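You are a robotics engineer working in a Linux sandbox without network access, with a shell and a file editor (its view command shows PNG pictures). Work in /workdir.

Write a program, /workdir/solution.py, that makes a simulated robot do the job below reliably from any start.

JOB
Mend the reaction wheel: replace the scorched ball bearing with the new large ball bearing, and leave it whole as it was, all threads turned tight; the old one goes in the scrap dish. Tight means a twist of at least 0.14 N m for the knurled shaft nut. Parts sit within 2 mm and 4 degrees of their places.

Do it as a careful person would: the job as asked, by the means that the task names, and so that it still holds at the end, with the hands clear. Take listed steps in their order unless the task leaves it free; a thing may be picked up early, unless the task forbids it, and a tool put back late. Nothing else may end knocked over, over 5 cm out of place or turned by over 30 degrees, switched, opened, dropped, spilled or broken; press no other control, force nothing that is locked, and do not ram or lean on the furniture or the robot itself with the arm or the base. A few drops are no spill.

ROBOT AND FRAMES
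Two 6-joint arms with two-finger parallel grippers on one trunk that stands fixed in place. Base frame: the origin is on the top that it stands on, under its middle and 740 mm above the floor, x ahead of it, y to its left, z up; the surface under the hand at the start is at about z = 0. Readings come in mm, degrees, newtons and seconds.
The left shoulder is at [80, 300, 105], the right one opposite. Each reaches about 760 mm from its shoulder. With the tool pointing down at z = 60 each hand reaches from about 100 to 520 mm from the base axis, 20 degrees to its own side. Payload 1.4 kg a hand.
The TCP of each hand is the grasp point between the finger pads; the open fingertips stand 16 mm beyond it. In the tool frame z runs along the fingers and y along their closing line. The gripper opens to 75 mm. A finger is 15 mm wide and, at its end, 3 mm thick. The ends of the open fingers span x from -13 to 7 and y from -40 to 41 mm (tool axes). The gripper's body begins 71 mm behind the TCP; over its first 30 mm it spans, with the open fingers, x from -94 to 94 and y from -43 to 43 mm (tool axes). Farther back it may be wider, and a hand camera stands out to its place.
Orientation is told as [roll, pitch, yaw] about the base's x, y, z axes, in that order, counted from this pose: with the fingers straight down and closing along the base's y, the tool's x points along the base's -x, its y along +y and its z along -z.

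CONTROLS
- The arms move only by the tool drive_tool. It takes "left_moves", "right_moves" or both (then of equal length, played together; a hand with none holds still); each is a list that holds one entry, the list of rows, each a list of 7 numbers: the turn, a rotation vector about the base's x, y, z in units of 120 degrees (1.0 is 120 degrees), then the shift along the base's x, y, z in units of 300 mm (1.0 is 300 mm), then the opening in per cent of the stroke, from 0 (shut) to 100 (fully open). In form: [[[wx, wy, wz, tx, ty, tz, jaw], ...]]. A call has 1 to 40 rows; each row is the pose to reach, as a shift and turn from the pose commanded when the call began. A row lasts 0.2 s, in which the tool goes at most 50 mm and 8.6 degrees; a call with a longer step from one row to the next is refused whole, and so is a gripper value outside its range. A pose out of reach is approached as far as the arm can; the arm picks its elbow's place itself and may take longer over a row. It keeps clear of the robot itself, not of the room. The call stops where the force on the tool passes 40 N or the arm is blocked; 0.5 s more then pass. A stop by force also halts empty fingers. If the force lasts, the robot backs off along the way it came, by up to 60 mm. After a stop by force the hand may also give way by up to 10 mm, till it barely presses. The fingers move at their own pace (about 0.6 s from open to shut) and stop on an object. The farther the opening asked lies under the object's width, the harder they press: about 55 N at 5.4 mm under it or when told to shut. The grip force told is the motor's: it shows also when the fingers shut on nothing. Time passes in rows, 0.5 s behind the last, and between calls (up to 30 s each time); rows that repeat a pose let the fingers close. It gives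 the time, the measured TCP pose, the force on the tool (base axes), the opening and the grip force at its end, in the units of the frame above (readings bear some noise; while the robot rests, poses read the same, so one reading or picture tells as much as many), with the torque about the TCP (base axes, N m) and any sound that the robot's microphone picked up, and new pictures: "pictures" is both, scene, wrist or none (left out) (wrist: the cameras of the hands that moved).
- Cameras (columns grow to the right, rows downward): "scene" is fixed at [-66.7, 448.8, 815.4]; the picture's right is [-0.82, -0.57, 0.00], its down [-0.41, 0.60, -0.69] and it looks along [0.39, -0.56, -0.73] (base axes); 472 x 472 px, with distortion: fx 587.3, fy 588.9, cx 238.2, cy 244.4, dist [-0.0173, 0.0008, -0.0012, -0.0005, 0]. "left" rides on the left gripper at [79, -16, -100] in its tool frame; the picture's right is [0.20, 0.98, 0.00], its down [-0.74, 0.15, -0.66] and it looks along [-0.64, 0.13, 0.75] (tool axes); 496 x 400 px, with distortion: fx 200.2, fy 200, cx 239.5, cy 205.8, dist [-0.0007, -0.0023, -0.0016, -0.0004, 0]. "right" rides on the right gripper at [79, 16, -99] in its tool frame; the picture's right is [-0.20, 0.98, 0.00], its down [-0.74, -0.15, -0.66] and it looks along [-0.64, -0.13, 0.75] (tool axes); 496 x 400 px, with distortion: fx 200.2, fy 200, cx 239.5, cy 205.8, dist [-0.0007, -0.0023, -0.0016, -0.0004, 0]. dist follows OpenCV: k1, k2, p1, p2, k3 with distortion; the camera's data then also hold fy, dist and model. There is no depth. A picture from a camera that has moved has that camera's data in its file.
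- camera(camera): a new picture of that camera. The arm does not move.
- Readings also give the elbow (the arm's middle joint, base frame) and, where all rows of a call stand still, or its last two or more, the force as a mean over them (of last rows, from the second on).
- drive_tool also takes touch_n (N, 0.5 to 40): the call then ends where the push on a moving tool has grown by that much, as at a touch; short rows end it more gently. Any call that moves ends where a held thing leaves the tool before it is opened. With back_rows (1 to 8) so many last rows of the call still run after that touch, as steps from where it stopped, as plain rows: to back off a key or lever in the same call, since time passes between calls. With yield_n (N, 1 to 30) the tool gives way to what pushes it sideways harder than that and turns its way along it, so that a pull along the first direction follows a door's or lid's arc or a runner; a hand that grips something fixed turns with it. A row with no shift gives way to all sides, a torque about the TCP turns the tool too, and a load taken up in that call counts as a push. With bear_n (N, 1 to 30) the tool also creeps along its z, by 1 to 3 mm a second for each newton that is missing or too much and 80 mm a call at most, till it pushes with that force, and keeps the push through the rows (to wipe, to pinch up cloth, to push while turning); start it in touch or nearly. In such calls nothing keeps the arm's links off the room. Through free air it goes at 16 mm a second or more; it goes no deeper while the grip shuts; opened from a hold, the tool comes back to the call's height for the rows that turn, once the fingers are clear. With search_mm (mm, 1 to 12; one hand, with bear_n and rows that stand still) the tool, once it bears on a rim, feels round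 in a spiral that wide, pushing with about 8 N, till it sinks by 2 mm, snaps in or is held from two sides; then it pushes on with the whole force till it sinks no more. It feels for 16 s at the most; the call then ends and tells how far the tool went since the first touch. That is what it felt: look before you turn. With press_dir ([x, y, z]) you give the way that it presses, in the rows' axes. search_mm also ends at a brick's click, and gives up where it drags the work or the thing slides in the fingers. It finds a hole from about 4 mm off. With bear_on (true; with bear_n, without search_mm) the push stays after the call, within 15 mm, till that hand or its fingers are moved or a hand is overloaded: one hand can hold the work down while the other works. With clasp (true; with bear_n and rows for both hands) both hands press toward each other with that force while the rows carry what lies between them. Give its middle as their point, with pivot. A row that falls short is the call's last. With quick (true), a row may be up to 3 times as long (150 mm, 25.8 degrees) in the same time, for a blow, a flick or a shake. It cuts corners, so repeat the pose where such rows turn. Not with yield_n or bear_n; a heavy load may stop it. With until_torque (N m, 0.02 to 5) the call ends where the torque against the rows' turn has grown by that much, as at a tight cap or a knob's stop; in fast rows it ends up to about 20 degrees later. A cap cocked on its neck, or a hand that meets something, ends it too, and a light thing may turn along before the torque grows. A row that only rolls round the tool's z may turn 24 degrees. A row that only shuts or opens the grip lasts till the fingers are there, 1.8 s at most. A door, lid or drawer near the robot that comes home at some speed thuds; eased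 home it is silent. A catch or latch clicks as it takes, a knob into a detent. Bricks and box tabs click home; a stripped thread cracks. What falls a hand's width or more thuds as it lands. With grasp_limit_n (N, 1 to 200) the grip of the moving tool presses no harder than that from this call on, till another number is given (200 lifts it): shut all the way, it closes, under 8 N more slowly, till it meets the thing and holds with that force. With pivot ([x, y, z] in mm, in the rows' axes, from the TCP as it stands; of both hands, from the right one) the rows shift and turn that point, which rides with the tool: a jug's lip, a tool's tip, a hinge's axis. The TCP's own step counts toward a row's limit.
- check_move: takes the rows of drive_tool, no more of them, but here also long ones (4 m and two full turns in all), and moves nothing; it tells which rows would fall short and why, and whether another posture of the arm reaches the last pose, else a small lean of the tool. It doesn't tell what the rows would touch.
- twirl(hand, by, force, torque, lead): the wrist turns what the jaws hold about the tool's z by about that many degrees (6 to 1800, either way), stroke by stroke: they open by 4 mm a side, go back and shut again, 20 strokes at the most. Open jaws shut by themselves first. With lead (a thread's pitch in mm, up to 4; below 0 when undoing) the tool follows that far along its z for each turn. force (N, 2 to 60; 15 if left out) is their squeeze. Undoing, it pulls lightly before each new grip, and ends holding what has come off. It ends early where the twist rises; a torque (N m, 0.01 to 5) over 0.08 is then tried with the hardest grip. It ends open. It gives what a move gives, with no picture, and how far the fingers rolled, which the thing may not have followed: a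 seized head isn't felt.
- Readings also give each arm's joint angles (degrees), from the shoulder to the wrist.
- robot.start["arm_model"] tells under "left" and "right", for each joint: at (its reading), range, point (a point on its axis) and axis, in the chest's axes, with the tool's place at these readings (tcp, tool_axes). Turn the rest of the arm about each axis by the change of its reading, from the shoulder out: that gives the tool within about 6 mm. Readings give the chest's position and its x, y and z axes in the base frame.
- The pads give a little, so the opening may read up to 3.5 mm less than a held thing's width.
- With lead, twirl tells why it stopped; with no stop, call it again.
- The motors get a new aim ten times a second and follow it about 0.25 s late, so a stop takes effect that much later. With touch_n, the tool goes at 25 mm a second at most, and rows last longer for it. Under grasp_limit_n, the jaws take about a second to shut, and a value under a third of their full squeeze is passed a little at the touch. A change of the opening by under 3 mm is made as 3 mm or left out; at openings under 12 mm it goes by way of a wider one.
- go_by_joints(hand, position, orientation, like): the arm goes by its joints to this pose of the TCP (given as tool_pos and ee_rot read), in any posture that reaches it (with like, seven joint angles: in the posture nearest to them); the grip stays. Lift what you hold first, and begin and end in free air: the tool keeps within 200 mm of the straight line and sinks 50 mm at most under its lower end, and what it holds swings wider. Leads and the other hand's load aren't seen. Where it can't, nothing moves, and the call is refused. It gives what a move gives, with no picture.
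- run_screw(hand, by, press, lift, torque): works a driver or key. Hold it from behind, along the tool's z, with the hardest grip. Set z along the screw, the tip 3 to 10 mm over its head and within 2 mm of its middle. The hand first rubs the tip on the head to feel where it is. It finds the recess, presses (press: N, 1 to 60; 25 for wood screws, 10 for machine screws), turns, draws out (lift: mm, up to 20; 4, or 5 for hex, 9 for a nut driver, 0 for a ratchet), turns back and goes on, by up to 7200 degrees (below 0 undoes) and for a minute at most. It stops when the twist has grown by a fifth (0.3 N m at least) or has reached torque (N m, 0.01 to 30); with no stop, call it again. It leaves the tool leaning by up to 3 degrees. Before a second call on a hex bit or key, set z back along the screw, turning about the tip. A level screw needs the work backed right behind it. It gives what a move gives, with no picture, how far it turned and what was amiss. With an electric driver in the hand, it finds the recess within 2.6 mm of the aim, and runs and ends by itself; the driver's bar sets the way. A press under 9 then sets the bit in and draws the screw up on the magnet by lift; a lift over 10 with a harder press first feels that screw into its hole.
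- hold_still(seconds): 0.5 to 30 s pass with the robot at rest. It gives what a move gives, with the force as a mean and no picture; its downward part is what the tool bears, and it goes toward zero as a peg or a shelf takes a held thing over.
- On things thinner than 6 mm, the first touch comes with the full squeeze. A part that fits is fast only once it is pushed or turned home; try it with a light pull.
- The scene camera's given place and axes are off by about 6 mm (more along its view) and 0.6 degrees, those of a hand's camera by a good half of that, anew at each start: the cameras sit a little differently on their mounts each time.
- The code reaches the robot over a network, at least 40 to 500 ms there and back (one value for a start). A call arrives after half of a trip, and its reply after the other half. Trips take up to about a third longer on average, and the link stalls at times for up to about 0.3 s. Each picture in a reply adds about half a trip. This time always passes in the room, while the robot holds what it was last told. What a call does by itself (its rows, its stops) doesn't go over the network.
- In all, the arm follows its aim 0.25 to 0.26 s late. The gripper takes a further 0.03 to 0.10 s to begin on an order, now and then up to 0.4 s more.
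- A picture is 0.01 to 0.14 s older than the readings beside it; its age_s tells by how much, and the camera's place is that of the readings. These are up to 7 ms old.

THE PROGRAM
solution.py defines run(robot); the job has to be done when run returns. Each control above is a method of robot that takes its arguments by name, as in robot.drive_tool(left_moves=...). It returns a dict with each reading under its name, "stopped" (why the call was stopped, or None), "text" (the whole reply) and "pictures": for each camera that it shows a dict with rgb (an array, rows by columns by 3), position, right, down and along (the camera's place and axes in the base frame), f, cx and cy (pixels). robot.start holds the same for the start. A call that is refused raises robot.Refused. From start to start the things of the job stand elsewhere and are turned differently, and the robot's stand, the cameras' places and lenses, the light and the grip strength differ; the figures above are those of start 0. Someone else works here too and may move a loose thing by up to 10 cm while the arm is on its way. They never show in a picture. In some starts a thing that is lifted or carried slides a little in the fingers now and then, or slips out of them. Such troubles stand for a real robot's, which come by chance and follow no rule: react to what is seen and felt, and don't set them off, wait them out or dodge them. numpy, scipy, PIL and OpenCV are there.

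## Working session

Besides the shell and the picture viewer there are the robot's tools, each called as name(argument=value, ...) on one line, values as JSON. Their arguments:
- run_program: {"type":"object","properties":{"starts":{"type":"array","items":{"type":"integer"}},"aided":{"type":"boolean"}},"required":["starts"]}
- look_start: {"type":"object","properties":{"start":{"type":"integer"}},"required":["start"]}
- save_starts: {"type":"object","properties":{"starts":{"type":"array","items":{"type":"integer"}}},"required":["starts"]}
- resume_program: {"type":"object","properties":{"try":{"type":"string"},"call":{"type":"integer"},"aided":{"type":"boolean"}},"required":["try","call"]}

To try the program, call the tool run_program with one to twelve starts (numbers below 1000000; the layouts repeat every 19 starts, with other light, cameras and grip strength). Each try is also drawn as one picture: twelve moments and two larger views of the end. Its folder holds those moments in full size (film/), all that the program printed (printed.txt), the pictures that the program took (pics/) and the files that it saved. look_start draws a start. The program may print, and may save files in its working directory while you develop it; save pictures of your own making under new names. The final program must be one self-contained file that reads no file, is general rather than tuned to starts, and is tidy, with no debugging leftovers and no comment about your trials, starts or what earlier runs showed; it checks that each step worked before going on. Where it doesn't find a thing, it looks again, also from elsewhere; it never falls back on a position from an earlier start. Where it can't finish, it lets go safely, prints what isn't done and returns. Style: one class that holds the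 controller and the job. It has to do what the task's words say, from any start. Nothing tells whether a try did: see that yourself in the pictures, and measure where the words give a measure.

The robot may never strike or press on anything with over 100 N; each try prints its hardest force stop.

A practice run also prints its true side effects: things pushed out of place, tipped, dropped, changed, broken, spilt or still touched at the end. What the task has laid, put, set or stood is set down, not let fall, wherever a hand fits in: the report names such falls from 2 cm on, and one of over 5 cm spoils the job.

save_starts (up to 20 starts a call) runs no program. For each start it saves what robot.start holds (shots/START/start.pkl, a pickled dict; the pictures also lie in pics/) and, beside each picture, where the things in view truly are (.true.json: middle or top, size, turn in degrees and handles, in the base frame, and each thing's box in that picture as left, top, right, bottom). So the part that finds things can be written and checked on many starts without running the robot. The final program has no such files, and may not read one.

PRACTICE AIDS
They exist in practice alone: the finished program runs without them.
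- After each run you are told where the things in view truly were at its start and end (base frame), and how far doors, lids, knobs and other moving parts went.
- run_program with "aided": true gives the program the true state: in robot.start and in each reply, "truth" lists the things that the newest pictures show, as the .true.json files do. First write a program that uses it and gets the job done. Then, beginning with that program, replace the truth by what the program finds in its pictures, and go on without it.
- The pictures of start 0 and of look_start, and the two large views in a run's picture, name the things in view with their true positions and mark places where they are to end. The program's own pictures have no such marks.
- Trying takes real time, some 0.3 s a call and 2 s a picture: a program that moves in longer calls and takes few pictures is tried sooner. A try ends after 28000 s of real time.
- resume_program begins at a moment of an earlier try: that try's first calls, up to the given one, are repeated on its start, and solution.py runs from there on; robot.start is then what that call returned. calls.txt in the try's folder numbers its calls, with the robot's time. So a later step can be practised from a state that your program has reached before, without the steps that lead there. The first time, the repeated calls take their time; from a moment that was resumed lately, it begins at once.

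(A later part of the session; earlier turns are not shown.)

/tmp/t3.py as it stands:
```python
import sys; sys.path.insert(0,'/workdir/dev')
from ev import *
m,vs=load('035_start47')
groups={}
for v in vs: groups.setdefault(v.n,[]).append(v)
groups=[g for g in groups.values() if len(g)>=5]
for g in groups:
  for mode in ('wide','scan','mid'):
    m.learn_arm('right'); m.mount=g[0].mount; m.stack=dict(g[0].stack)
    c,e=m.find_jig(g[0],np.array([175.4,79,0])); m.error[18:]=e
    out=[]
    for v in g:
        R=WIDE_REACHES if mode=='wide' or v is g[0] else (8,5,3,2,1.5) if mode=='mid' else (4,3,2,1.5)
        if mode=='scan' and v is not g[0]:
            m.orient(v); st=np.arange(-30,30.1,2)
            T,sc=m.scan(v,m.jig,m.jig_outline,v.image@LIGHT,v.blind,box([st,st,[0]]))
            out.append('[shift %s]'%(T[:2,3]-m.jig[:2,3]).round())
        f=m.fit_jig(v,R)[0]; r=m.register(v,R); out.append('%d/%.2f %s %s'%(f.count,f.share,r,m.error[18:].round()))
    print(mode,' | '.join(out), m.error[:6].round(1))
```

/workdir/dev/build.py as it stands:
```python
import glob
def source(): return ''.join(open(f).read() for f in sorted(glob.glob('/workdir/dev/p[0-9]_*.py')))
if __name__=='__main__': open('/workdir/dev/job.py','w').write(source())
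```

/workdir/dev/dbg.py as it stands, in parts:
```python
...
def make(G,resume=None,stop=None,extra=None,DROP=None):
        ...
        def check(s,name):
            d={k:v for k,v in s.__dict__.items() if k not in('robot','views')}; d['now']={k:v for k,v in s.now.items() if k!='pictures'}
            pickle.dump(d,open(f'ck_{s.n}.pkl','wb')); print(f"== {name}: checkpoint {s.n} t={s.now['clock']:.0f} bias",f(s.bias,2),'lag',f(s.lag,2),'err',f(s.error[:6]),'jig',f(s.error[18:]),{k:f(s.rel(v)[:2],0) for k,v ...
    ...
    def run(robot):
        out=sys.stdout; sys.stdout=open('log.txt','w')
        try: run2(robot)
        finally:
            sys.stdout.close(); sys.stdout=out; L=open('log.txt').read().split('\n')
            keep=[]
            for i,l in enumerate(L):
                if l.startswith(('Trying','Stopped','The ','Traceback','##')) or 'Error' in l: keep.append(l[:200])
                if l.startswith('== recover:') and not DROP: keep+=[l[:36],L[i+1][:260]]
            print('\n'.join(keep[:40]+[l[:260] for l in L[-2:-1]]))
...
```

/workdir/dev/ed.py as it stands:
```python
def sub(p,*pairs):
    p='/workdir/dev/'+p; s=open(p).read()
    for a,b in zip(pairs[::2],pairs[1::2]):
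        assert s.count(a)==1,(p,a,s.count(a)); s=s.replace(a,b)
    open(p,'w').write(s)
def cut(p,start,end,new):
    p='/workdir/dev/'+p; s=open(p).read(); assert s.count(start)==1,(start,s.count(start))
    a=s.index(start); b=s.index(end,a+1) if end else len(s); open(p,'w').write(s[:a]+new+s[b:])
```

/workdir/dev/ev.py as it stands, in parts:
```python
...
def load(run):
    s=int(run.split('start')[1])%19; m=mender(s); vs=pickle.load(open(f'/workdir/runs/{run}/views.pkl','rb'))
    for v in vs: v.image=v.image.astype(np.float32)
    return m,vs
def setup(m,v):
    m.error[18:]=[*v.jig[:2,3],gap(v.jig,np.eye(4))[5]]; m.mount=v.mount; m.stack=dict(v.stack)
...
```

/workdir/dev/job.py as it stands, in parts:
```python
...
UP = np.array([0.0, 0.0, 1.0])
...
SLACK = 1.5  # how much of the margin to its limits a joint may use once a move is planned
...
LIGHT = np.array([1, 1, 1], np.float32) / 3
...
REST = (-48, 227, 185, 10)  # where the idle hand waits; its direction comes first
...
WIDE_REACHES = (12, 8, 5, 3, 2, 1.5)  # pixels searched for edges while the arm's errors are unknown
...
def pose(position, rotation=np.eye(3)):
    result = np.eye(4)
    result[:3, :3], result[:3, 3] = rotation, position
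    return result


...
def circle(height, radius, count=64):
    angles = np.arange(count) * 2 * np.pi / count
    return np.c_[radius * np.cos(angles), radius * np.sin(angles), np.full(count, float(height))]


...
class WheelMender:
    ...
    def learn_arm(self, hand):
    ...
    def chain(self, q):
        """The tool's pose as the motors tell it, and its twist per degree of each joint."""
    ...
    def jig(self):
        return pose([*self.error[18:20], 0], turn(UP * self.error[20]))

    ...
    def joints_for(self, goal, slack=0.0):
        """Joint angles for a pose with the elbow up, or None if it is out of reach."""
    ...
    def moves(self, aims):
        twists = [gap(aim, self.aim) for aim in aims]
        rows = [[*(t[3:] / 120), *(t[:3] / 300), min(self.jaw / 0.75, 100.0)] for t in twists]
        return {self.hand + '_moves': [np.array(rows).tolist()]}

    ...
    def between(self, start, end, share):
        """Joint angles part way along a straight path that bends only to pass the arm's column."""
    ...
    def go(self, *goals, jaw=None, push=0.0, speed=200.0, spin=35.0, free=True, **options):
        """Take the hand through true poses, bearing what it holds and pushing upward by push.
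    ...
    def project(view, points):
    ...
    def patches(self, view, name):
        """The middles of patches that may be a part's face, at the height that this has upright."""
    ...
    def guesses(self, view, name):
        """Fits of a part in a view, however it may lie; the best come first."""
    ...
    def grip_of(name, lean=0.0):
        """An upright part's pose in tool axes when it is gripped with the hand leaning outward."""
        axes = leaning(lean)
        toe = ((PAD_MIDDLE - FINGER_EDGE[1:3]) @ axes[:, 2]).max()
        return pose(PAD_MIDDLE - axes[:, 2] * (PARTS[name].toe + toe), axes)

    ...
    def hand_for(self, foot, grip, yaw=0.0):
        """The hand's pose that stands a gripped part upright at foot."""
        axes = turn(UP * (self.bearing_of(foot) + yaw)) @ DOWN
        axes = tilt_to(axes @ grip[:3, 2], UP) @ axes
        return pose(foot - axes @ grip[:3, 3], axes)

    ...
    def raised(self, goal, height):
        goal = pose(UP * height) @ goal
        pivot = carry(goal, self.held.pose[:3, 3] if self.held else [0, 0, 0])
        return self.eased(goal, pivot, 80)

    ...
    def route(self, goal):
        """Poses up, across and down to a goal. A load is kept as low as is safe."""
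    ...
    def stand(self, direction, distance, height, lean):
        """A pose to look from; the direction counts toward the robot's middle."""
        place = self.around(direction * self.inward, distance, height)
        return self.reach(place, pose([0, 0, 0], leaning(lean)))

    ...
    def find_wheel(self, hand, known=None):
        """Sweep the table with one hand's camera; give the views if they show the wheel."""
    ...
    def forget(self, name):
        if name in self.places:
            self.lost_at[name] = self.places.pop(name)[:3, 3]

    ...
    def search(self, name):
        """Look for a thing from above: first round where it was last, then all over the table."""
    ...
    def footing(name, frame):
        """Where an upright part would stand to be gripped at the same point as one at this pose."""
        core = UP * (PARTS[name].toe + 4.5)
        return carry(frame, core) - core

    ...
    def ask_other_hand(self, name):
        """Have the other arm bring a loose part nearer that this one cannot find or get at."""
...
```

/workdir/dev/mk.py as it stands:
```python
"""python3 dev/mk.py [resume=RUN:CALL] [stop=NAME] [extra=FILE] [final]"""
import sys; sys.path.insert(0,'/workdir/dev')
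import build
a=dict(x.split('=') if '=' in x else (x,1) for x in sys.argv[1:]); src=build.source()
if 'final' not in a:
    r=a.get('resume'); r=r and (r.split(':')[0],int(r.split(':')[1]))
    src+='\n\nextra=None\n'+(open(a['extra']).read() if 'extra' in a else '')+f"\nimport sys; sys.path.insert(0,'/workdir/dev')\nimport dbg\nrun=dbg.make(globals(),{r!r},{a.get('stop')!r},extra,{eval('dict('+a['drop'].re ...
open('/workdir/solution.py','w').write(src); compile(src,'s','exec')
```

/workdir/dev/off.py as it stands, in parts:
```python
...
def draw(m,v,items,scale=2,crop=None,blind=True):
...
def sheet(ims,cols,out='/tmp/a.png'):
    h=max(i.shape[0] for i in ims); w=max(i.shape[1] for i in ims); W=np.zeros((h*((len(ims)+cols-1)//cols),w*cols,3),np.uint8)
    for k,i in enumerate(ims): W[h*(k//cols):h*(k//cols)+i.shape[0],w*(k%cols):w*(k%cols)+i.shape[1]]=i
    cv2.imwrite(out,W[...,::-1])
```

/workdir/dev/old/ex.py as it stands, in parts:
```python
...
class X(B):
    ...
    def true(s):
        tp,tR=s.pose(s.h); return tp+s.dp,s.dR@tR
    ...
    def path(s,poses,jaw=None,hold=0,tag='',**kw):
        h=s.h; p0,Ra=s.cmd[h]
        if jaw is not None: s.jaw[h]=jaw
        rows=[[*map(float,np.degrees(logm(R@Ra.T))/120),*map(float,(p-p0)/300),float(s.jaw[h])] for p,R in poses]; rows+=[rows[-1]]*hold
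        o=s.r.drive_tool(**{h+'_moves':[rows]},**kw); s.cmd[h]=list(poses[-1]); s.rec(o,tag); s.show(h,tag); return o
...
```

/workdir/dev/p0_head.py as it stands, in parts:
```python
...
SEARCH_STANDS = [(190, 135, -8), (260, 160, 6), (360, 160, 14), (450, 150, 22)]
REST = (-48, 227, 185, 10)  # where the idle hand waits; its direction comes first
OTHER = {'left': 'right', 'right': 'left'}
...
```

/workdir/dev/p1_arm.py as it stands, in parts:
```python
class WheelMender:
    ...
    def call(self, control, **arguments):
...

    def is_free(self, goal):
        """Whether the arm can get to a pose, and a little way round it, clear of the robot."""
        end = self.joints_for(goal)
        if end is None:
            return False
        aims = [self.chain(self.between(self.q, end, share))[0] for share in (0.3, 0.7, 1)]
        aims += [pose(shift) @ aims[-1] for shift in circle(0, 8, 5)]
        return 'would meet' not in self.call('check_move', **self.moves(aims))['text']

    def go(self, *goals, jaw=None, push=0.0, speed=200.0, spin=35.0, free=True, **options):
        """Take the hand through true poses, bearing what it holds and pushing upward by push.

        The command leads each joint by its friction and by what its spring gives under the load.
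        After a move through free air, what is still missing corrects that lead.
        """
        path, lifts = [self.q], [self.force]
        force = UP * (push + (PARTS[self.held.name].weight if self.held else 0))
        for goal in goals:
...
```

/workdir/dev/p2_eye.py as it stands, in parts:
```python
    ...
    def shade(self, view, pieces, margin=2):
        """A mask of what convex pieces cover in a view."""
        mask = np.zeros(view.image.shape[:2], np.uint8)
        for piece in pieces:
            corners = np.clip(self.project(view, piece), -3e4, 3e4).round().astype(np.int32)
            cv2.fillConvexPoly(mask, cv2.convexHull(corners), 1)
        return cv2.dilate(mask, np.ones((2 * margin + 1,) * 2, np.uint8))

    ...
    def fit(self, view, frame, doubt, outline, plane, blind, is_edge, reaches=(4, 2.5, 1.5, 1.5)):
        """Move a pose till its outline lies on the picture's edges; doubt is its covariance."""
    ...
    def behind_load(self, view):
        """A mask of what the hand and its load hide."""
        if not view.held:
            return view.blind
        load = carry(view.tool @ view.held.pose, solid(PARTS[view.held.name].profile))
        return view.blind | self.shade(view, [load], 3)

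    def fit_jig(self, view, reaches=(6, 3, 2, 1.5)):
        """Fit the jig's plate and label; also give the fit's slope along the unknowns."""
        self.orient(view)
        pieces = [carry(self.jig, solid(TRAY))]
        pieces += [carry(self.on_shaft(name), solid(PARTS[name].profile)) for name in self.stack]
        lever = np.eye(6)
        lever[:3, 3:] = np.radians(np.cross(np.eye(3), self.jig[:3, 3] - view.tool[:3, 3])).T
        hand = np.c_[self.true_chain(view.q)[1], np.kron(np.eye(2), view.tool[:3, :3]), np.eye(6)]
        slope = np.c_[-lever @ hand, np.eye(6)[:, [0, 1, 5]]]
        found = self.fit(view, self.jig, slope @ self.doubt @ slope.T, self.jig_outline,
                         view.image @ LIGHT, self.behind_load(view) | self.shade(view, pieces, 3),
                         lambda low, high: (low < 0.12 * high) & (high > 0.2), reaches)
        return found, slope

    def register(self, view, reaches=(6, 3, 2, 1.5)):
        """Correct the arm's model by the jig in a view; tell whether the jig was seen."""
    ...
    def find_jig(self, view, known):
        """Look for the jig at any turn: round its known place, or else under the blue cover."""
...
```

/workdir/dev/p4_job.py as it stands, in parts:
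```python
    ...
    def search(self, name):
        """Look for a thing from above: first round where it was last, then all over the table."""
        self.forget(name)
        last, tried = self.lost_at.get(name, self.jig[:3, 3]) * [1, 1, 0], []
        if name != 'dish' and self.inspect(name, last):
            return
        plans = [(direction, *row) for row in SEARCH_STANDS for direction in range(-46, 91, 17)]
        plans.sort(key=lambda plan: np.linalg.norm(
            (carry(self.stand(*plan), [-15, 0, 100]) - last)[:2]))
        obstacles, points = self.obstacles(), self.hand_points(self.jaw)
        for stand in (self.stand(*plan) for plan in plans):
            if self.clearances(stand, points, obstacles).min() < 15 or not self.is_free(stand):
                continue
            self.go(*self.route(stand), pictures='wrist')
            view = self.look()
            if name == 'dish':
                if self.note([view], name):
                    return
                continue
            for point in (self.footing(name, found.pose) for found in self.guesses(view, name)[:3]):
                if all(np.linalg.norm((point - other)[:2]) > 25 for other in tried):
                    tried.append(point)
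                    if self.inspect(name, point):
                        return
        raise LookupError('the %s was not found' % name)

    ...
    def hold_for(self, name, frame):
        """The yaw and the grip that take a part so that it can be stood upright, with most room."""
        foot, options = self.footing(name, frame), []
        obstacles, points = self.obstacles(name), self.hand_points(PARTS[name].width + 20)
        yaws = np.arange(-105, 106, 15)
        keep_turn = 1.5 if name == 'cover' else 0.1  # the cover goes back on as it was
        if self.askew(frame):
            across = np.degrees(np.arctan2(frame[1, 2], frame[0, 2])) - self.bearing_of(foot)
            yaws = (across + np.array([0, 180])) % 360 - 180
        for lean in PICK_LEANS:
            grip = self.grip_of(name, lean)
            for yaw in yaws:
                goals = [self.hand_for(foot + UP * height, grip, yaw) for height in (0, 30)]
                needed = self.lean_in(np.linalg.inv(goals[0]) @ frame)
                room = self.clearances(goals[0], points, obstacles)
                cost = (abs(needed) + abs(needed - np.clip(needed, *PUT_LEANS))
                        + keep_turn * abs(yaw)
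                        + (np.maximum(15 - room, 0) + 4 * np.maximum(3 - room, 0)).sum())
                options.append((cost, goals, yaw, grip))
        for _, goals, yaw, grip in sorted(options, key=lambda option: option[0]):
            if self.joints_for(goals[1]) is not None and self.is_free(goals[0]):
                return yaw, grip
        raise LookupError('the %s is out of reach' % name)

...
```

```bash
cd /workdir/dev; python3 - <<'E'
import sys; sys.path.insert(0,'/workdir/dev')
from ed import *
sub('p2_eye.py','''        found = self.fit(view, self.jig, slope @ self.doubt @ slope.T, self.jig_outline,
                         view.image @ LIGHT, self.behind_load(view) | self.shade(view, pieces, 3),
                         lambda low, high: (low < 0.12 * high) & (high > 0.2), reaches)
        return found, slope
''','''        plane, blind = view.image @ LIGHT, self.behind_load(view) | self.shade(view, pieces, 3)
        # A wide search can take the label's edge for the plate's, so narrower ones compete with it.
        fits = [self.fit(view, self.jig, slope @ self.doubt @ slope.T, self.jig_outline, plane,
                         blind, lambda low, high: (low < 0.12 * high) & (high > 0.2), reaches[k:])
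                for k in range(len(reaches) - 2)]
        return max(fits, key=lambda found: found.count), slope
''')
E
python3 /tmp/t3.py | grep ^wide
cat > /tmp/t4.py <<'E'
import sys,glob; sys.path.insert(0,'/workdir/dev')
from ev import *
import time
for run in sorted(glob.glob('/workdir/runs/034_*')+glob.glob('/workdir/runs/031_*')):
    run=run.split('/')[-1]
    try: m,vs=load(run)
    except Exception as e: print(run,e); continue
    g=vs[:5]; m.mount=g[0].mount; t=time.time()
    c,e=m.find_jig(g[0],None); m.error[18:]=e; out=[]
    for v in g:
        f=m.fit_jig(v,WIDE_REACHES)[0]; r=m.register(v,WIDE_REACHES); out.append('%d/%.2f'%(f.count,f.share))
    print(run,out,m.error[18:].round(1),'old',g[-1].jig[:2,3].round(1),'end',vs[-1].jig[:2,3].round(1),'true',vs[-1].true['wheel0']['centre'][:2] if 'wheel0' in vs[-1].true else '','%.1fs'%(time.time()-t))
E
python3 /tmp/t4.py
```

```text
wide 128/0.99 True [176.  86.  -1.] | 0/0.00 False [176.  86.  -1.] | 0/0.00 False [176.  86.  -1.] | 107/0.63 True [170.  83.  -0.] | 92/0.56 True [168.  82.  -0.] [-0.1 -0.3  0.   0.9 -0.8 -0.9]
wide 133/0.99 True [177.  87.  -1.] | 0/0.00 False [177.  87.  -1.] | 0/0.00 False [177.  87.  -1.] | 109/0.62 True [168.  83.   0.] | 90/0.56 True [168.  82.  -0.] [-0.2 -0.4  0.2  0.7 -0.9 -1. ]
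wide 136/0.99 True [176.  86.  -1.] | 0/0.00 False [176.  86.  -1.] | 0/0.00 False [176.  86.  -1.] | 109/0.62 True [170.  83.  -0.] | 95/0.58 True [167.  82.   0.] [-0.1 -0.4  0.1  0.8 -0.9 -1. ]
wide 131/0.99 True [177.  86.  -1.] | 0/0.00 False [177.  86.  -1.] | 0/0.00 False [177.  86.  -1.] | 102/0.60 True [169.  83.   0.] | 90/0.56 True [168.  82.  -0.] [-0.1 -0.4  0.1  0.8 -0.9 -0.8]
031_start22 ['166/0.98', '0/0.00', '46/0.98', '152/0.97', '154/0.94'] [279.1  80.5   0.2] old [279.7  81. ] end [282.   82.5] true [270.0, 80.0] 0.8s
031_start24 ['163/0.97', '0/0.00', '46/0.96', '145/0.93', '146/0.91'] [281.9  80.7   0.4] old [282.2  81.4] end [283.8  81.1] true [270.0, 80.0] 0.7s
031_start25 ['167/0.98', '0/0.00', '45/0.96', '161/0.96', '155/0.97'] [265.8  80.4   0.2] old [265.8  80.3] end [263.4  78.1] true [270.0, 80.0] 2.1s
031_start27 ['163/0.96', '0/0.00', '47/0.96', '147/0.94', '146/0.91'] [267.5  74.9  -0. ] old [267.9  75. ] end [268.2  73.7] true [270.0, 80.0] 1.6s
031_start29 ['162/0.96', '0/0.00', '53/0.98', '137/0.92', '150/0.94'] [266.6  32.7   1. ] old [266.5  32.5] end [264.8  31.1] true [270.0, 30.0] 2.0s
031_start30 ['173/0.94', '18/0.51', '46/0.96', '170/0.94', '117/0.98'] [276.8 177.9   0.8] old [276.8 178.1] end [276.6 174.4] true [270.0, 180.0] 1.6s
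031_start32 ['157/0.96', '0/0.00', '46/0.96', '156/0.96', '155/0.97'] [269.5  79.9   0.7] old [269.4  79.4] end [267.5  76.6] true [270.0, 80.0] 2.0s
031_start34 ['165/0.97', '0/0.00', '44/0.96', '151/0.96', '152/0.95'] [276.6  78.3   0.5] old [276.6  78.3] end [274.9  74.9] true [270.0, 80.0] 1.1s
031_start35 ['162/0.98', '0/0.00', '47/0.98', '155/0.97', '151/0.94'] [276.6  86.6   1.2] old [276.5  86.7] end [273.7  83.4] true [270.0, 80.0] 0.7s
031_start36 ['162/0.96', '0/0.00', '43/0.96', '152/0.96', '150/0.93'] [286.4  85.9   0.6] old [286.2  85.6] end [286.5  85.2] true [270.0, 80.0] 0.7s
031_start37 ['152/0.96', '24/0.89', '41/0.95', '148/0.95', '86/0.99'] [287. 186.   2.] old [287.2 186.1] end [287.  182.1] true [270.0, 180.0] 0.7s
031_start39 ['154/0.89', '0/0.00', '11/0.85', '50/1.00', '118/0.69'] [160.5  79.4   0.3] old [160.8  79.3] end [156.7  78.2] true [170.0, 80.0] 1.5s
034_start37 ['150/0.95', '23/0.88', '43/0.98', '149/0.96', '89/0.98'] [287.5 186.8   2.1] old [287.7 187. ] end [286.7 183.7] true [270.0, 180.0] 0.7s
034_start40 ['153/0.96', '0/0.00', '27/1.00', '153/0.97', '149/0.95'] [232.4  25.8  -0. ] old [232.4  25.8] end [233.8  26.8] true [220.0, 30.0] 1.2s
034_start41 ['159/0.94', '0/0.00', '42/0.95', '150/0.97', '156/0.93'] [280.2  81.7   0.5] old [280.1  81.5] end [282.2  82.7] true [270.0, 80.0] 1.2s
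034_start42 ['165/0.97', '32/0.97', '48/0.96', '163/0.92', '97/0.95'] [273.7 185.5   1.7] old [273.5 185.6] end [273.5 182.4] true [270.0, 180.0] 1.2s
034_start43 ['163/0.96', '0/0.00', '45/0.98', '153/0.96', '153/0.96'] [283.6  81.2   0.6] old [283.3  81.5] end [284.1  81.1] true [270.0, 80.0] 1.2s
034_start44 ['166/0.97', '0/0.00', '46/0.98', '157/0.96', '153/0.96'] [265.9  80.1   0.3] old [266.   79.9] end [263.5  78.3] true [270.0, 80.0] 1.6s
034_start45 ['159/0.96', '0/0.00', '33/1.00', '132/0.98', '148/0.91'] [235.4  81.8   0.9] old [235.3  81.9] end [236.7  82.6] true [220.0, 80.0] 1.2s
034_start46 ['165/0.97', '0/0.00', '45/0.96', '162/0.96', '153/0.96'] [267.7  74.9  -0.2] old [267.7  74.8] end [267.4  72.7] true [270.0, 80.0] 1.6s
034_start47 ['137/0.88', '0/0.00', '34/1.00', '56/0.95', '135/0.84'] [176.   80.3   0.3] old [175.9  80.3] end [175.4  79. ] true [170.0, 80.0] 1.1s
034_start49 ['173/0.96', '25/0.93', '42/0.95', '165/0.97', '107/0.96'] [276.1 179.2   1.1] old [276.1 179.2] end [275.5 174.6] true [270.0, 180.0] 1.6s
034_start52 ['138/0.93', '0/0.00', '30/1.00', '68/0.97', '113/0.88'] [236.9 132.5   0.8] old [236.9 132.4] end [237.8 132.2] true [220.0, 130.0] 1.2s
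034_start56 ['159/0.99', '26/0.93', '47/0.94', '150/0.93', '88/0.96'] [288.3 185.2   1.8] old [288.4 185.2] end [287.8 183.4] true [270.0, 180.0] 1.2s
```

```bash
cd /workdir/dev; sed -i "s/if l.startswith('== recover:') and not DROP: keep+=\[l\[:36\],L\[i+1\]\[:260\]\]/if l.startswith('== recover:') and not DROP: keep+=[l[:36]]/" dbg.py; python3 mk.py resume=034_start47:344
```

```text
(no output)
```

resume_program(try="034_start47", call=344, aided=true)

```text
start 47: the program ran to its end; ended at 1733 s after 2019 calls; force stops 0; side effects: none; picture: runs/036_start47/film.png
truly, at the start (base frame, mm): large ball bearing middle [212.0, -89.0, 5.0], turned -63.0 degrees; wheel cover middle [170.0, 80.0, 61.0], turned -90.0 degrees; scrap dish inside top [220.0, -210.0, 4.0], turned -90.0 degrees; scrap dish middle [220.0, -210.0, 11.0], turned -90.0 degrees; leaflet middle [395.0, -40.0, 133.0], turned -84.0 degrees
truly, at the end (base frame, mm): flywheel middle [170.0, 80.0, 41.0], turned -90.0 degrees; small ball bearing middle [170.0, 80.0, 59.0], turned -90.0 degrees; knurled shaft nut middle [28.0, -61.0, 7.0], turned -125.0 degrees; wheel cover middle [283.0, 285.0, 43.0], turned -43.0 degrees; scorched ball bearing middle [225.0, -213.0, 9.0], turned -96.0 degrees; scrap dish inside top [218.0, -211.0, 4.0], turned -89.0 degrees; scrap dish middle [218.0, -211.0, 11.0], turned -89.0 degrees; metal wrist band middle [97.0, -720.0, 30.0], turned -90.0 degrees; leaflet middle [395.0, -40.0, 133.0], turned -84.0 degrees; wrist band tester test button middle [247.0, -835.0, 83.0], slid to -0.0 (shut 0.0, open 5.0); metal wrist band middle [97.0, -862.0, 30.0], turned -60.0 degrees
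truly, parts that move: wrist band tester test button slides from 0 (shut) to 5 (open) mm: -0 at the start, -0 to -0 on the way, -0 at the end
0
The other hand could not help, as the nut is out of reach.
## inspect nut 720-724 at [-150 -141] est - true [-142 -141 7] tilt 180
## inspect nut 726-732 at [-144 -147] est [-144 -142 9] tilt 179 true [-142 -141 7] tilt 180
Trying again, as the nut is out of reach.
== recover: checkpoint 917 t=705 bia
## inspect nut 926-932 at [-136 -142] est [-142 -142 7] tilt 179 true [-142 -141 7] tilt 180
The other hand could not help, as the nut is out of reach.
## inspect nut 1110-1118 at [-150 -141] est - true [-142 -141 7] tilt 180
## inspect nut 1120-1127 at [-145 -149] est [-144 -142 8] tilt 179 true [-142 -141 7] tilt 180
Trying again, as the nut is out of reach.
== recover: checkpoint 1311 t=960 bi
## inspect nut 1320-1328 at [-136 -144] est [-142 -141 6] tilt 179 true [-142 -141 7] tilt 180
The other hand could not help, as the nut is out of reach.
## inspect nut 1505-1509 at [-150 -139] est - true [-142 -141 7] tilt 180
## inspect nut 1511-1517 at [-145 -148] est [-145 -142 8] tilt 178 true [-142 -141 7] tilt 180
Trying again, as the nut is out of reach.
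== recover: checkpoint 1702 t=1205 b
## inspect nut 1711-1721 at [-135 -144] est [-141 -142 6] tilt 180 true [-142 -141 7] tilt 180
The other hand could not help, as the nut is out of reach.
## inspect nut 1898-1902 at [-151 -140] est - true [-142 -141 7] tilt 180
## inspect nut 1904-1910 at [-146 -152] est [-145 -142 9] tilt 178 true [-142 -141 7] tilt 180
Trying again, as the nut is out of reach.
== recover: checkpoint 2094 t=1451 b
## inspect nut 2103-2113 at [-136 -143] est [-141 -141 7] tilt 179 true [-142 -141 7] tilt 180
The other hand could not help, as the nut is out of reach.
## inspect nut 2290-2295 at [-150 -140] est - true [-142 -141 7] tilt 180
## inspect nut 2297-2306 at [-143 -154] est [-144 -142 9] tilt 179 true [-142 -141 7] tilt 180
## hold nut yaw -75 lean -30
Trying again, as a move was cut short: left hand out of reach, approached as far as the arm can.
== recover: checkpoint 2359 t=1728 b
Stopped, as a move was cut short: left hand out of reach, approached as far as the arm can. Not done: tighten the nut, fit the cover, see that the old bearing is still in the dish.
The hand is not clear, as a move was cut short: left hand out of reach, approached as far as the arm can.
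   TRUTH large bal [0 0] z26 tilt0 | wheel cov [113 205] z0 tilt0 | scrap dis [48 -291] z0 tilt0 | flywheel [0 0] z27 tilt0 | small bal [0 0] z54 tilt0 | knurled s [-142 -141] z0 tilt180 | scorched  [55 -293] z4 tilt0
```

```bash
cd /workdir/dev; cat > x_probe.py <<'E'
def extra(m):
    m.forget('nut'); m.go(*m.route(m.stand(*REST)))
    h=copy(m); h.find_wheel('right', m.jig[:3,3]); h.search('nut'); h.check('helper')
    foot=h.footing('nut',h.places['nut']); print('## foot',foot)
    seen=set()
    for jaw in (48,36):
      h.jaw=jaw
      for up in (0,6):
        for lean in (0,20,35,45,55):
            row=[]
            for yaw in range(-105,106,15):
                g=h.hand_for(foot+UP*up,h.grip_of('nut',lean),yaw); q=h.joints_for(g)
                if q is None: row.append('-'); continue
                aims=[h.chain(h.between(h.q,q,s))[0] for s in (0.3,0.7,1)]
                t=h.robot.check_move(**h.moves(aims))['text']
                row.append('x' if 'would meet' in t else 'O')
                if 'would meet' in t and len(seen)<3 and t[:60] not in seen: seen.add(t[:60]); print('## ',t[:600].replace('\n',' // '))
            print('## jaw',jaw,'up',up,'lean',lean,''.join(row))
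extra.only=1
E
python3 mk.py resume=034_start47:344 extra=x_probe.py
```

```text
(no output)
```

resume_program(try="034_start47", call=344, aided=true)

```text
start 47: the program ran to its end; ended at 595 s after 237 calls; force stops 0; side effects: none; picture: runs/037_start47/film.png
truly, at the start (base frame, mm): large ball bearing middle [212.0, -89.0, 5.0], turned -63.0 degrees; wheel cover middle [170.0, 80.0, 61.0], turned -90.0 degrees; scrap dish inside top [220.0, -210.0, 4.0], turned -90.0 degrees; scrap dish middle [220.0, -210.0, 11.0], turned -90.0 degrees; leaflet middle [395.0, -40.0, 133.0], turned -84.0 degrees
truly, at the end (base frame, mm): flywheel middle [170.0, 80.0, 41.0], turned -90.0 degrees; small ball bearing middle [170.0, 80.0, 59.0], turned -90.0 degrees; knurled shaft nut middle [28.0, -61.0, 7.0], turned -125.0 degrees; wheel cover middle [283.0, 285.0, 43.0], turned -43.0 degrees; scorched ball bearing middle [225.0, -213.0, 9.0], turned -96.0 degrees; scrap dish inside top [218.0, -211.0, 4.0], turned -89.0 degrees; scrap dish middle [218.0, -211.0, 11.0], turned -89.0 degrees; leaflet middle [395.0, -40.0, 133.0], turned -84.0 degrees
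truly, parts that move: wrist band tester test button slides from 0 (shut) to 5 (open) mm: -0 at the start, -0 to -0 on the way, -0 at the end
## inspect nut 351-357 at [-137 -143] est [-143 -142 8] tilt 180 true [-142 -141 7] tilt 180
## foot [ 25.7  -62.04   0.54]
##  right hand would fall short: row 2, 3 (row 2: the arm would meet the robot's body; short by 22.0 mm and 44.0 degrees; no clear posture reaches the last pose from here)
## jaw 48 up 0 lean 0 --xxxxxxxxxxxx-
##  right hand would fall short: row 3 (row 3: the arm would meet the robot's body; short by 18.0 mm and 13.0 degrees; no clear posture reaches the last pose from here; it does with the tool turned by
## jaw 48 up 0 lean 20 --xxxxxxxxxxx--
## jaw 48 up 0 lean 35 --xxxxxxxOxxx--
## jaw 48 up 0 lean 45 --xxxxxxxOxxx--
##  right hand would fall short: row 1, 2, 3 (row 1: the arm would meet the robot's body; short by 3.0 mm and 7.0 degrees; no clear posture reaches the last pose from here)
## jaw 48 up 0 lean 55 --xxxxxxxOxxx--
## jaw 48 up 6 lean 0 --xxxxxxxxxxxx-
## jaw 48 up 6 lean 20 --xxxxxxxxxxx--
## jaw 48 up 6 lean 35 --xxxxxxxOxxx--
## jaw 48 up 6 lean 45 --xxxxxxxOxxx--
## jaw 48 up 6 lean 55 --xxxxxxxOxxx--
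## jaw 36 up 0 lean 0 --xxxxxxxxxxxx-
## jaw 36 up 0 lean 20 --xxxxxxxxxxx--
## jaw 36 up 0 lean 35 --xxxxxxxOxxx--
## jaw 36 up 0 lean 45 --xxxxxxxOxxx--
## jaw 36 up 0 lean 55 --xxxxxxxOxxx--
## jaw 36 up 6 lean 0 --xxxxxxxxxxxx-
## jaw 36 up 6 lean 20 --xxxxxxxxxxx--
## jaw 36 up 6 lean 35 --xxxxxxxOxxx--
## jaw 36 up 6 lean 45 --xxxxxxxOxxx--
## jaw 36 up 6 lean 55 --xxxxxxxOxxx--
   TRUTH large bal [0 0] z26 tilt0 | wheel cov [113 205] z0 tilt0 | scrap dis [48 -291] z0 tilt0 | flywheel [0 0] z27 tilt0 | small bal [0 0] z54 tilt0 | knurled s [-142 -141] z0 tilt180 | scorched  [55 -293] z4 tilt0
```

```bash
cd /workdir/dev; python3 - <<'E'
import sys; sys.path.insert(0,'/workdir/dev')
from ed import *
cut('p1_arm.py','    def is_free(self, goal):','    def go(self',
'''    def is_free(self, goal, margin=8):
        """Whether the arm can come down to a pose, and a little aside, clear of the robot."""
        end = self.joints_for(goal)
        if end is None:
            return False
        over = self.joints_for(self.raised(goal, max(130 - goal[2, 3], 0)), SLACK)
        aims = [self.chain(self.between(self.q, over, share))[0] for share in (0.3, 0.7, 1)]
        aims += [pose(shift) @ self.chain(end)[0] for shift in circle(0, margin, 5)]
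        return 'would meet' not in self.call('check_move', **self.moves(aims))['text']

''')
sub('p4_job.py','''        for _, goals, yaw, grip in sorted(options, key=lambda option: option[0]):
            if self.joints_for(goals[1]) is not None and self.is_free(goals[0]):
''','''        options.sort(key=lambda option: option[0])
        for margin, (_, goals, yaw, grip) in product((8, 2), options):
            if self.joints_for(goals[1]) is not None and self.is_free(goals[0], margin):
''')
E
cat > x_help.py <<'E'
def extra(m):
    m.ask_other_hand('nut')
extra.only=1
E
python3 mk.py resume=034_start47:344 extra=x_help.py
```

```text
(no output)
```

resume_program(try="034_start47", call=344, aided=true)

```text
start 47: the program ran to its end; ended at 690 s after 375 calls; force stops 0; side effects: none; picture: runs/038_start47/film.png
truly, at the start (base frame, mm): large ball bearing middle [212.0, -89.0, 5.0], turned -63.0 degrees; wheel cover middle [170.0, 80.0, 61.0], turned -90.0 degrees; scrap dish inside top [220.0, -210.0, 4.0], turned -90.0 degrees; scrap dish middle [220.0, -210.0, 11.0], turned -90.0 degrees; leaflet middle [395.0, -40.0, 133.0], turned -84.0 degrees
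truly, at the end (base frame, mm): flywheel middle [170.0, 80.0, 41.0], turned -90.0 degrees; small ball bearing middle [170.0, 80.0, 59.0], turned -90.0 degrees; knurled shaft nut middle [28.0, -61.0, 7.0], turned -125.0 degrees; wheel cover middle [283.0, 285.0, 43.0], turned -43.0 degrees; scorched ball bearing middle [225.0, -213.0, 9.0], turned -96.0 degrees; scrap dish inside top [218.0, -211.0, 4.0], turned -89.0 degrees; scrap dish middle [218.0, -211.0, 11.0], turned -89.0 degrees; metal wrist band middle [97.0, -720.0, 30.0], turned -90.0 degrees; wrist band tester test button middle [247.0, -835.0, 83.0], slid to -0.0 (shut 0.0, open 5.0); metal wrist band middle [97.0, -862.0, 30.0], turned -60.0 degrees
truly, parts that move: wrist band tester test button slides from 0 (shut) to 5 (open) mm: -0 at the start, -0 to -0 on the way, -0 at the end
## inspect nut 351-357 at [-136 -142] est - true [-142 -141 7] tilt 180
## inspect nut 359-367 at [-140 -147] est [-141 -142 9] tilt 179 true [-142 -141 7] tilt 180
The other hand could not help, as the nut is out of reach.
   TRUTH large bal [0 0] z26 tilt0 | wheel cov [113 205] z0 tilt0 | scrap dis [48 -291] z0 tilt0 | flywheel [0 0] z27 tilt0 | small bal [0 0] z54 tilt0 | knurled s [-142 -141] z0 tilt180 | scorched  [55 -293] z4 tilt0
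```

```bash
cd /workdir/dev; grep "== helper" ../runs/037_start47/log.txt | cut -c1-60; head -3 ../runs/037_start47/calls.txt | cut -c1-200; wc -l ../runs/037_start47/calls.txt; cat > x_probe.py <<'E'
import re
def extra(h):
    foot=h.footing('nut',h.places['nut']); print('## foot',foot,h.hand)
    h.jaw=48
    for lean in (25,35,45):
        for yaw in range(15,46,5):
            g=h.hand_for(foot,h.grip_of('nut',lean),yaw); q=h.joints_for(g)
            over=h.joints_for(h.raised(g,max(130-g[2,3],0)),SLACK)
            aims=[h.chain(h.between(h.q,over,s))[0] for s in (0.3,0.7,1)]+[h.chain(q)[0]]
            aims+=[pose(s)@aims[3] for m in (2,5) for s in circle(0,m,4)]
            t=h.robot.check_move(**h.moves(aims))['text']
            print('## lean',lean,'yaw',yaw,t[11:135].replace('\n',' // '))
extra.only=1
E
python3 mk.py resume=037_start47:357 extra=x_probe.py
```

```text
== helper: checkpoint 357 t=505 bias [-0.09 -0.18 -0.06 0.16
1 3.2 s drive_tool
2 6.1 s drive_tool
3 8.8 s drive_tool
581 ../runs/037_start47/calls.txt
```

resume_program(try="037_start47", call=357, aided=true)

```text
start 47: the program ran to its end; ended at 514 s after 21 calls; force stops 0; side effects: none; picture: runs/039_start47/film.png
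truly, at the start (base frame, mm): large ball bearing middle [212.0, -89.0, 5.0], turned -63.0 degrees; wheel cover middle [170.0, 80.0, 61.0], turned -90.0 degrees; scrap dish inside top [220.0, -210.0, 4.0], turned -90.0 degrees; scrap dish middle [220.0, -210.0, 11.0], turned -90.0 degrees; leaflet middle [395.0, -40.0, 133.0], turned -84.0 degrees
truly, at the end (base frame, mm): flywheel middle [170.0, 80.0, 41.0], turned -90.0 degrees; small ball bearing middle [170.0, 80.0, 59.0], turned -90.0 degrees; knurled shaft nut middle [28.0, -61.0, 7.0], turned -125.0 degrees; wheel cover middle [283.0, 285.0, 43.0], turned -43.0 degrees; scorched ball bearing middle [225.0, -213.0, 9.0], turned -96.0 degrees; scrap dish inside top [218.0, -211.0, 4.0], turned -89.0 degrees; scrap dish middle [218.0, -211.0, 11.0], turned -89.0 degrees; leaflet middle [395.0, -40.0, 133.0], turned -84.0 degrees
truly, parts that move: wrist band tester test button slides from 0 (shut) to 5 (open) mm: -0 at the start, -0 to -0 on the way, -0 at the end
n 25 yaw 40 ould fall short: row 3, 4, 5, 6, 7, 8, 9, 10, 11, 12 (row 3: the arm would meet the other arm; short by 41.0 mm and 8.0 degr
## lean 25 yaw 45 ould fall short: row 3, 4, 5, 6, 7, 8, 9, 10, 11, 12 (row 3: the arm would meet the other arm; short by 34.0 mm and 6.0 degr
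## lean 35 yaw 15 ould fall short: row 3, 4, 5, 6, 7, 8, 9, 10, 11, 12 (row 3: the arm would meet the robot's body; short by 57.0 mm and 14.0 
## lean 35 yaw 20 ould fall short: row 3, 4, 5, 6, 7, 8, 9, 10, 11, 12 (row 3: the arm would meet the robot's body; short by 61.0 mm and 14.0 
## lean 35 yaw 25 ould fall short: row 3, 4, 5, 6, 7, 8, 9, 10, 11, 12 (row 3: the arm would meet the robot's body; short by 65.0 mm and 14.0 
## lean 35 yaw 30 ould fall short: row 3, 4, 5, 6, 7, 8, 9, 10, 11, 12 (row 3: the arm would meet the robot's body; short by 68.0 mm and 14.0 
## lean 35 yaw 35 ould fall short: row 3, 4, 5, 6, 7, 8, 9, 10, 11, 12 (row 3: the arm would meet the robot's body; short by 69.0 mm and 15.0 
## lean 35 yaw 40 ould fall short: row 3, 4, 5, 6, 7, 8, 9, 10, 11, 12 (row 3: the arm would meet the robot's body; short by 71.0 mm and 14.0 
## lean 35 yaw 45 ould fall short: row 3, 4, 5, 6, 7, 8, 9, 10, 11, 12 (row 3: the arm would meet the robot's body; short by 67.0 mm and 13.0 
## lean 45 yaw 15 ould fall short: row 3, 4, 5, 6, 7, 8, 9, 10, 11, 12 (row 3: the arm would meet the robot's body; short by 56.0 mm and 13.0 
## lean 45 yaw 20 ould fall short: row 3, 4, 5, 6, 7, 8, 9, 10, 11, 12 (row 3: the arm would meet the robot's body; short by 60.0 mm and 14.0 
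## lean 45 yaw 25 ould fall short: row 3, 4, 5, 6, 7, 8, 9, 10, 11, 12 (row 3: the arm would meet the robot's body; short by 65.0 mm and 15.0 
## lean 45 yaw 30 ould fall short: row 3, 4, 5, 6, 7, 8, 9, 10, 11, 12 (row 3: the arm would meet the robot's body; short by 71.0 mm and 16.0 
## lean 45 yaw 35 ould fall short: row 3, 4, 5, 6, 7, 8, 9, 10, 11, 12 (row 3: the arm would meet the robot's body; short by 75.0 mm and 16.0 
## lean 45 yaw 40 ould fall short: row 3, 4, 5, 6, 7, 8, 9, 10, 11, 12 (row 3: the arm would meet the robot's body; short by 79.0 mm and 17.0 
## lean 45 yaw 45 ould fall short: row 3, 4, 5, 6, 7, 8, 9, 10, 11, 12 (row 3: the arm would meet the robot's body; short by 97.0 mm and 20.0 
   TRUTH large bal [0 0] z26 tilt0 | wheel cov [113 205] z0 tilt0 | scrap dis [48 -291] z0 tilt0 | flywheel [0 0] z27 tilt0 | small bal [0 0] z54 tilt0 | knurled s [-142 -141] z0 tilt180 | scorched  [55 -293] z4 tilt0
```

```bash
cd /workdir/dev; python3 - <<'E'
import sys; sys.path.insert(0,'/workdir/dev')
from ed import *
sub('p1_arm.py','def is_free(self, goal, margin=8):','def is_free(self, goal):','max(130 - goal[2, 3], 0)','max(110 - goal[2, 3], 0)','circle(0, margin, 5)','circle(0, 8, 5)')
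sub('p4_job.py','''        options.sort(key=lambda option: option[0])
        for margin, (_, goals, yaw, grip) in product((8, 2), options):
            if self.joints_for(goals[1]) is not None and self.is_free(goals[0], margin):
''','''        for _, goals, yaw, grip in sorted(options, key=lambda option: option[0]):
            if self.joints_for(goals[1]) is not None and self.is_free(goals[0]):
''')
E
grep -E "^(Trying|Stopped|##)" ../runs/031_start25/log.txt | cut -c1-170 | sed -n 7,12p; grep TRUTH ../runs/031_start25/log.txt | tail -1 | cut -c1-300; python3 mk.py resume=031_start25:148
```

```text
## drop new bearing at [2 -1 83] call 143
Trying again, as the new bearing slipped out of the fingers.
## inspect new bearing 148-154 at [1 0] est - true [-166 -553 16] tilt 90
Trying again, as the new bearing was not found.
## inspect new bearing 215-221 at [2 0] est - true [-166 -553 16] tilt 90
Trying again, as the new bearing was not found.
   TRUTH large bal [-166 -553] z-6 tilt90 | wheel cov [44 171] z0 tilt0 | scrap dis [50 -290] z0 tilt0 | flywheel [20 347] z0 tilt0 | small bal [19 346] z27 tilt5 | knurled s [-19 -127] z0 tilt0 | scorched  [54 -287] z4 tilt0
```

resume_program(try="031_start25", call=148, aided=true)

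```text
start 25: the program ran to its end; ended at 1641 s after 828 calls; force stops 0; side effects: none; picture: runs/040_start25/film.png
truly, at the start (base frame, mm): large ball bearing middle [121.0, -24.0, 5.0], turned 176.0 degrees; wheel cover middle [270.0, 80.0, 61.0], turned -90.0 degrees; scrap dish inside top [320.0, -210.0, 4.0], turned -90.0 degrees; scrap dish middle [320.0, -210.0, 11.0], turned -90.0 degrees; leaflet middle [506.0, -50.0, 133.0], turned -92.0 degrees
truly, at the end (base frame, mm): large ball bearing middle [104.0, -473.0, 16.0], turned -89.0 degrees; flywheel middle [290.0, 427.0, 15.0], turned -13.0 degrees; small ball bearing middle [289.0, 426.0, 33.0], turned -14.0 degrees; knurled shaft nut middle [251.0, -47.0, 7.0], turned -173.0 degrees; wheel cover middle [314.0, 251.0, 43.0], turned -54.0 degrees; scorched ball bearing middle [324.0, -207.0, 9.0], turned -106.0 degrees; scrap dish inside top [320.0, -210.0, 4.0], turned -90.0 degrees; metal wrist band middle [197.0, -720.0, 30.0], turned -90.0 degrees; scrap dish middle [320.0, -210.0, 11.0], turned -90.0 degrees; wrist band tester test button middle [347.0, -835.0, 83.0], slid to -0.0 (shut 0.0, open 5.0); metal wrist band middle [197.0, -862.0, 30.0], turned -60.0 degrees
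truly, parts that move: wrist band tester test button slides from 0 (shut) to 5 (open) mm: -0 at the start, -0 to -0 on the way, -0 at the end
## inspect new bearing 148-154 at [1 0] est - true [-166 -553 16] tilt 90
Trying again, as the new bearing was not found.
== recover: checkpoint 212 t=403 bia
## inspect new bearing 222-228 at [-7 -6] est - true [-166 -553 16] tilt 90
The other hand could not help, as the new bearing was not found.
## inspect new bearing 275-281 at [2 0] est - true [-166 -553 16] tilt 90
Trying again, as the new bearing was not found.
== recover: checkpoint 339 t=608 bia
## inspect new bearing 349-355 at [-8 -5] est - true [-166 -553 16] tilt 90
The other hand could not help, as the new bearing was not found.
## inspect new bearing 402-408 at [2 -0] est - true [-166 -553 16] tilt 90
Trying again, as the new bearing was not found.
== recover: checkpoint 466 t=812 bia
## inspect new bearing 476-482 at [-6 -6] est - true [-166 -553 16] tilt 90
The other hand could not help, as the new bearing was not found.
## inspect new bearing 529-535 at [2 0] est - true [-166 -553 16] tilt 90
Trying again, as the new bearing was not found.
== recover: checkpoint 593 t=1016 bi
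## inspect new bearing 603-609 at [-8 -5] est - true [-166 -553 16] tilt 90
The other hand could not help, as the new bearing was not found.
## inspect new bearing 656-662 at [2 0] est - true [-166 -553 16] tilt 90
Trying again, as the new bearing was not found.
== recover: checkpoint 720 t=1224 bi
## inspect new bearing 730-736 at [-7 -5] est - true [-166 -553 16] tilt 90
The other hand could not help, as the new bearing was not found.
## inspect new bearing 783-789 at [2 -0] est - true [-166 -553 16] tilt 90
Trying again, as the new bearing was not found.
== recover: checkpoint 847 t=1431 bi
## inspect new bearing 857-863 at [-7 -6] est - true [-166 -553 16] tilt 90
The other hand could not help, as the new bearing was not found.
## inspect new bearing 910-916 at [2 -0] est - true [-166 -553 16] tilt 90
Stopped, as the new bearing was not found. Not done: fit the new bearing, fit the flywheel, fit the small bearing, tighten the nut, fit the cover, see that the old bearing is still in the dish.
   TRUTH large bal [-166 -553] z-6 tilt90 | wheel cov [44 171] z0 tilt0 | scrap dis [50 -290] z0 tilt0 | flywheel [20 347] z0 tilt0 | small bal [19 346] z27 tilt5 | knurled s [-19 -127] z0 tilt0 | scorched  [54 -287] z4 tilt0
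```

```bash
cd /workdir/dev; python3 - <<'E'
import sys; sys.path.insert(0,'/workdir/dev')
from ed import *
sub('p4_job.py','''        plans = [(direction, *row) for row in SEARCH_STANDS for direction in range(-46, 91, 17)]
''','''        plans = [(direction, *row) for row in SEARCH_STANDS for direction in range(-80, 91, 17)
                 if -row[0] * np.sin(np.radians(direction)) < SIDE_ROOM]
''')
sub('p0_head.py','REST = (','SIDE_ROOM = 330.0  # how far the hand may go out sideways past its column\nREST = (')
E
python3 mk.py resume=031_start25:148
```

```text
(no output)
```

resume_program(try="031_start25", call=148, aided=true)

```text
start 25: the program ran to its end; ended at 1828 s after 958 calls; force stops 0; side effects: none; picture: runs/041_start25/film.png
truly, at the start (base frame, mm): large ball bearing middle [121.0, -24.0, 5.0], turned 176.0 degrees; wheel cover middle [270.0, 80.0, 61.0], turned -90.0 degrees; scrap dish inside top [320.0, -210.0, 4.0], turned -90.0 degrees; scrap dish middle [320.0, -210.0, 11.0], turned -90.0 degrees; leaflet middle [506.0, -50.0, 133.0], turned -92.0 degrees
truly, at the end (base frame, mm): large ball bearing middle [104.0, -473.0, 16.0], turned -89.0 degrees; flywheel middle [290.0, 427.0, 15.0], turned -13.0 degrees; small ball bearing middle [289.0, 426.0, 33.0], turned -14.0 degrees; knurled shaft nut middle [251.0, -47.0, 7.0], turned -173.0 degrees; wheel cover middle [314.0, 251.0, 43.0], turned -54.0 degrees; scorched ball bearing middle [324.0, -207.0, 9.0], turned -106.0 degrees; scrap dish inside top [320.0, -210.0, 4.0], turned -90.0 degrees; metal wrist band middle [197.0, -720.0, 30.0], turned -90.0 degrees; scrap dish middle [320.0, -210.0, 11.0], turned -90.0 degrees; wrist band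 tester test button middle [347.0, -835.0, 83.0], slid to -0.0 (shut 0.0, open 5.0); metal wrist band middle [197.0, -862.0, 30.0], turned -60.0 degrees
truly, parts that move: wrist band tester test button slides from 0 (shut) to 5 (open) mm: -0 at the start, -0 to -0 on the way, -0 at the end
## inspect new bearing 148-154 at [1 0] est - true [-166 -553 16] tilt 90
Trying again, as the new bearing was not found.
== recover: checkpoint 222 t=418 bia
## inspect new bearing 232-238 at [-7 -6] est - true [-166 -553 16] tilt 90
The other hand could not help, as the new bearing was not found.
## inspect new bearing 295-301 at [2 0] est - true [-166 -553 16] tilt 90
Trying again, as the new bearing was not found.
== recover: checkpoint 369 t=653 bia
## inspect new bearing 379-385 at [-8 -5] est - true [-166 -553 16] tilt 90
The other hand could not help, as the new bearing was not found.
## inspect new bearing 442-448 at [2 0] est - true [-166 -553 16] tilt 90
Trying again, as the new bearing was not found.
== recover: checkpoint 516 t=887 bia
## inspect new bearing 526-532 at [-7 -5] est - true [-166 -553 16] tilt 90
The other hand could not help, as the new bearing was not found.
## inspect new bearing 589-595 at [2 0] est - true [-166 -553 16] tilt 90
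Trying again, as the new bearing was not found.
== recover: checkpoint 663 t=1121 bi
## inspect new bearing 673-679 at [-7 -5] est - true [-166 -553 16] tilt 90
The other hand could not help, as the new bearing was not found.
## inspect new bearing 736-742 at [2 -0] est - true [-166 -553 16] tilt 90
Trying again, as the new bearing was not found.
== recover: checkpoint 810 t=1354 bi
## inspect new bearing 820-826 at [-7 -5] est - true [-166 -553 16] tilt 90
The other hand could not help, as the new bearing was not found.
## inspect new bearing 883-889 at [2 -0] est - true [-166 -553 16] tilt 90
Trying again, as the new bearing was not found.
== recover: checkpoint 957 t=1590 bi
## inspect new bearing 967-973 at [-7 -6] est - true [-166 -553 16] tilt 90
The other hand could not help, as the new bearing was not found.
## inspect new bearing 1030-1036 at [1 -0] est - true [-166 -553 16] tilt 90
Stopped, as the new bearing was not found. Not done: fit the new bearing, fit the flywheel, fit the small bearing, tighten the nut, fit the cover, see that the old bearing is still in the dish.
   TRUTH large bal [-166 -553] z-6 tilt90 | wheel cov [44 171] z0 tilt0 | scrap dis [50 -290] z0 tilt0 | flywheel [20 347] z0 tilt0 | small bal [19 346] z27 tilt5 | knurled s [-19 -127] z0 tilt0 | scorched  [54 -287] z4 tilt0
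```

```bash
cd /workdir/dev; cat > /tmp/t1.py <<'E'
import sys; sys.path.insert(0,'/workdir/dev')
from ev import *
m,vs=load('041_start25')
m.learn_arm('right')
ims=[]
for k,v in enumerate(vs):
    if not 232<v.n<296: continue
    setup(m,v); t=np.r_[v.jig[:2,3]+[-166,-553],16]; u=m.project(v,t)
    if 0<u[0]<496 and 0<u[1]<400 and (t-v.eye)@v.camera[:3,2]>0:
        g=m.guesses(v,'new bearing')
        print(k,v.n,u,v.eye,'dist',np.linalg.norm(t-v.eye).round(),'patches',list(m.patches(v,'new bearing')),[ (f.count,f.pose[:3,3]) for f in g])
        ims.append(draw(m,v,[],3,crop=(t,150)))
sheet(ims,5)
E
python3 /tmp/t1.py
```

```text
61 270 [57.71 58.65] [ 186.4  -310.57  243.1 ] dist 289.0 patches [] []
63 274 [110.04  99.57] [ 177.87 -348.35  243.44] dist 268.0 patches [] []
65 278 [158.84 125.23] [ 159.22 -379.23  242.72] dist 250.0 patches [] []
66 280 [208.42 134.19] [ 129.05 -405.69  242.11] dist 236.0 patches [] []
68 284 [254.37 127.41] [  96.2  -422.36  241.79] dist 231.0 patches [] []
69 286 [170.17   6.15] [ 151.83 -445.75  248.5 ] dist 238.0 patches [] []
```

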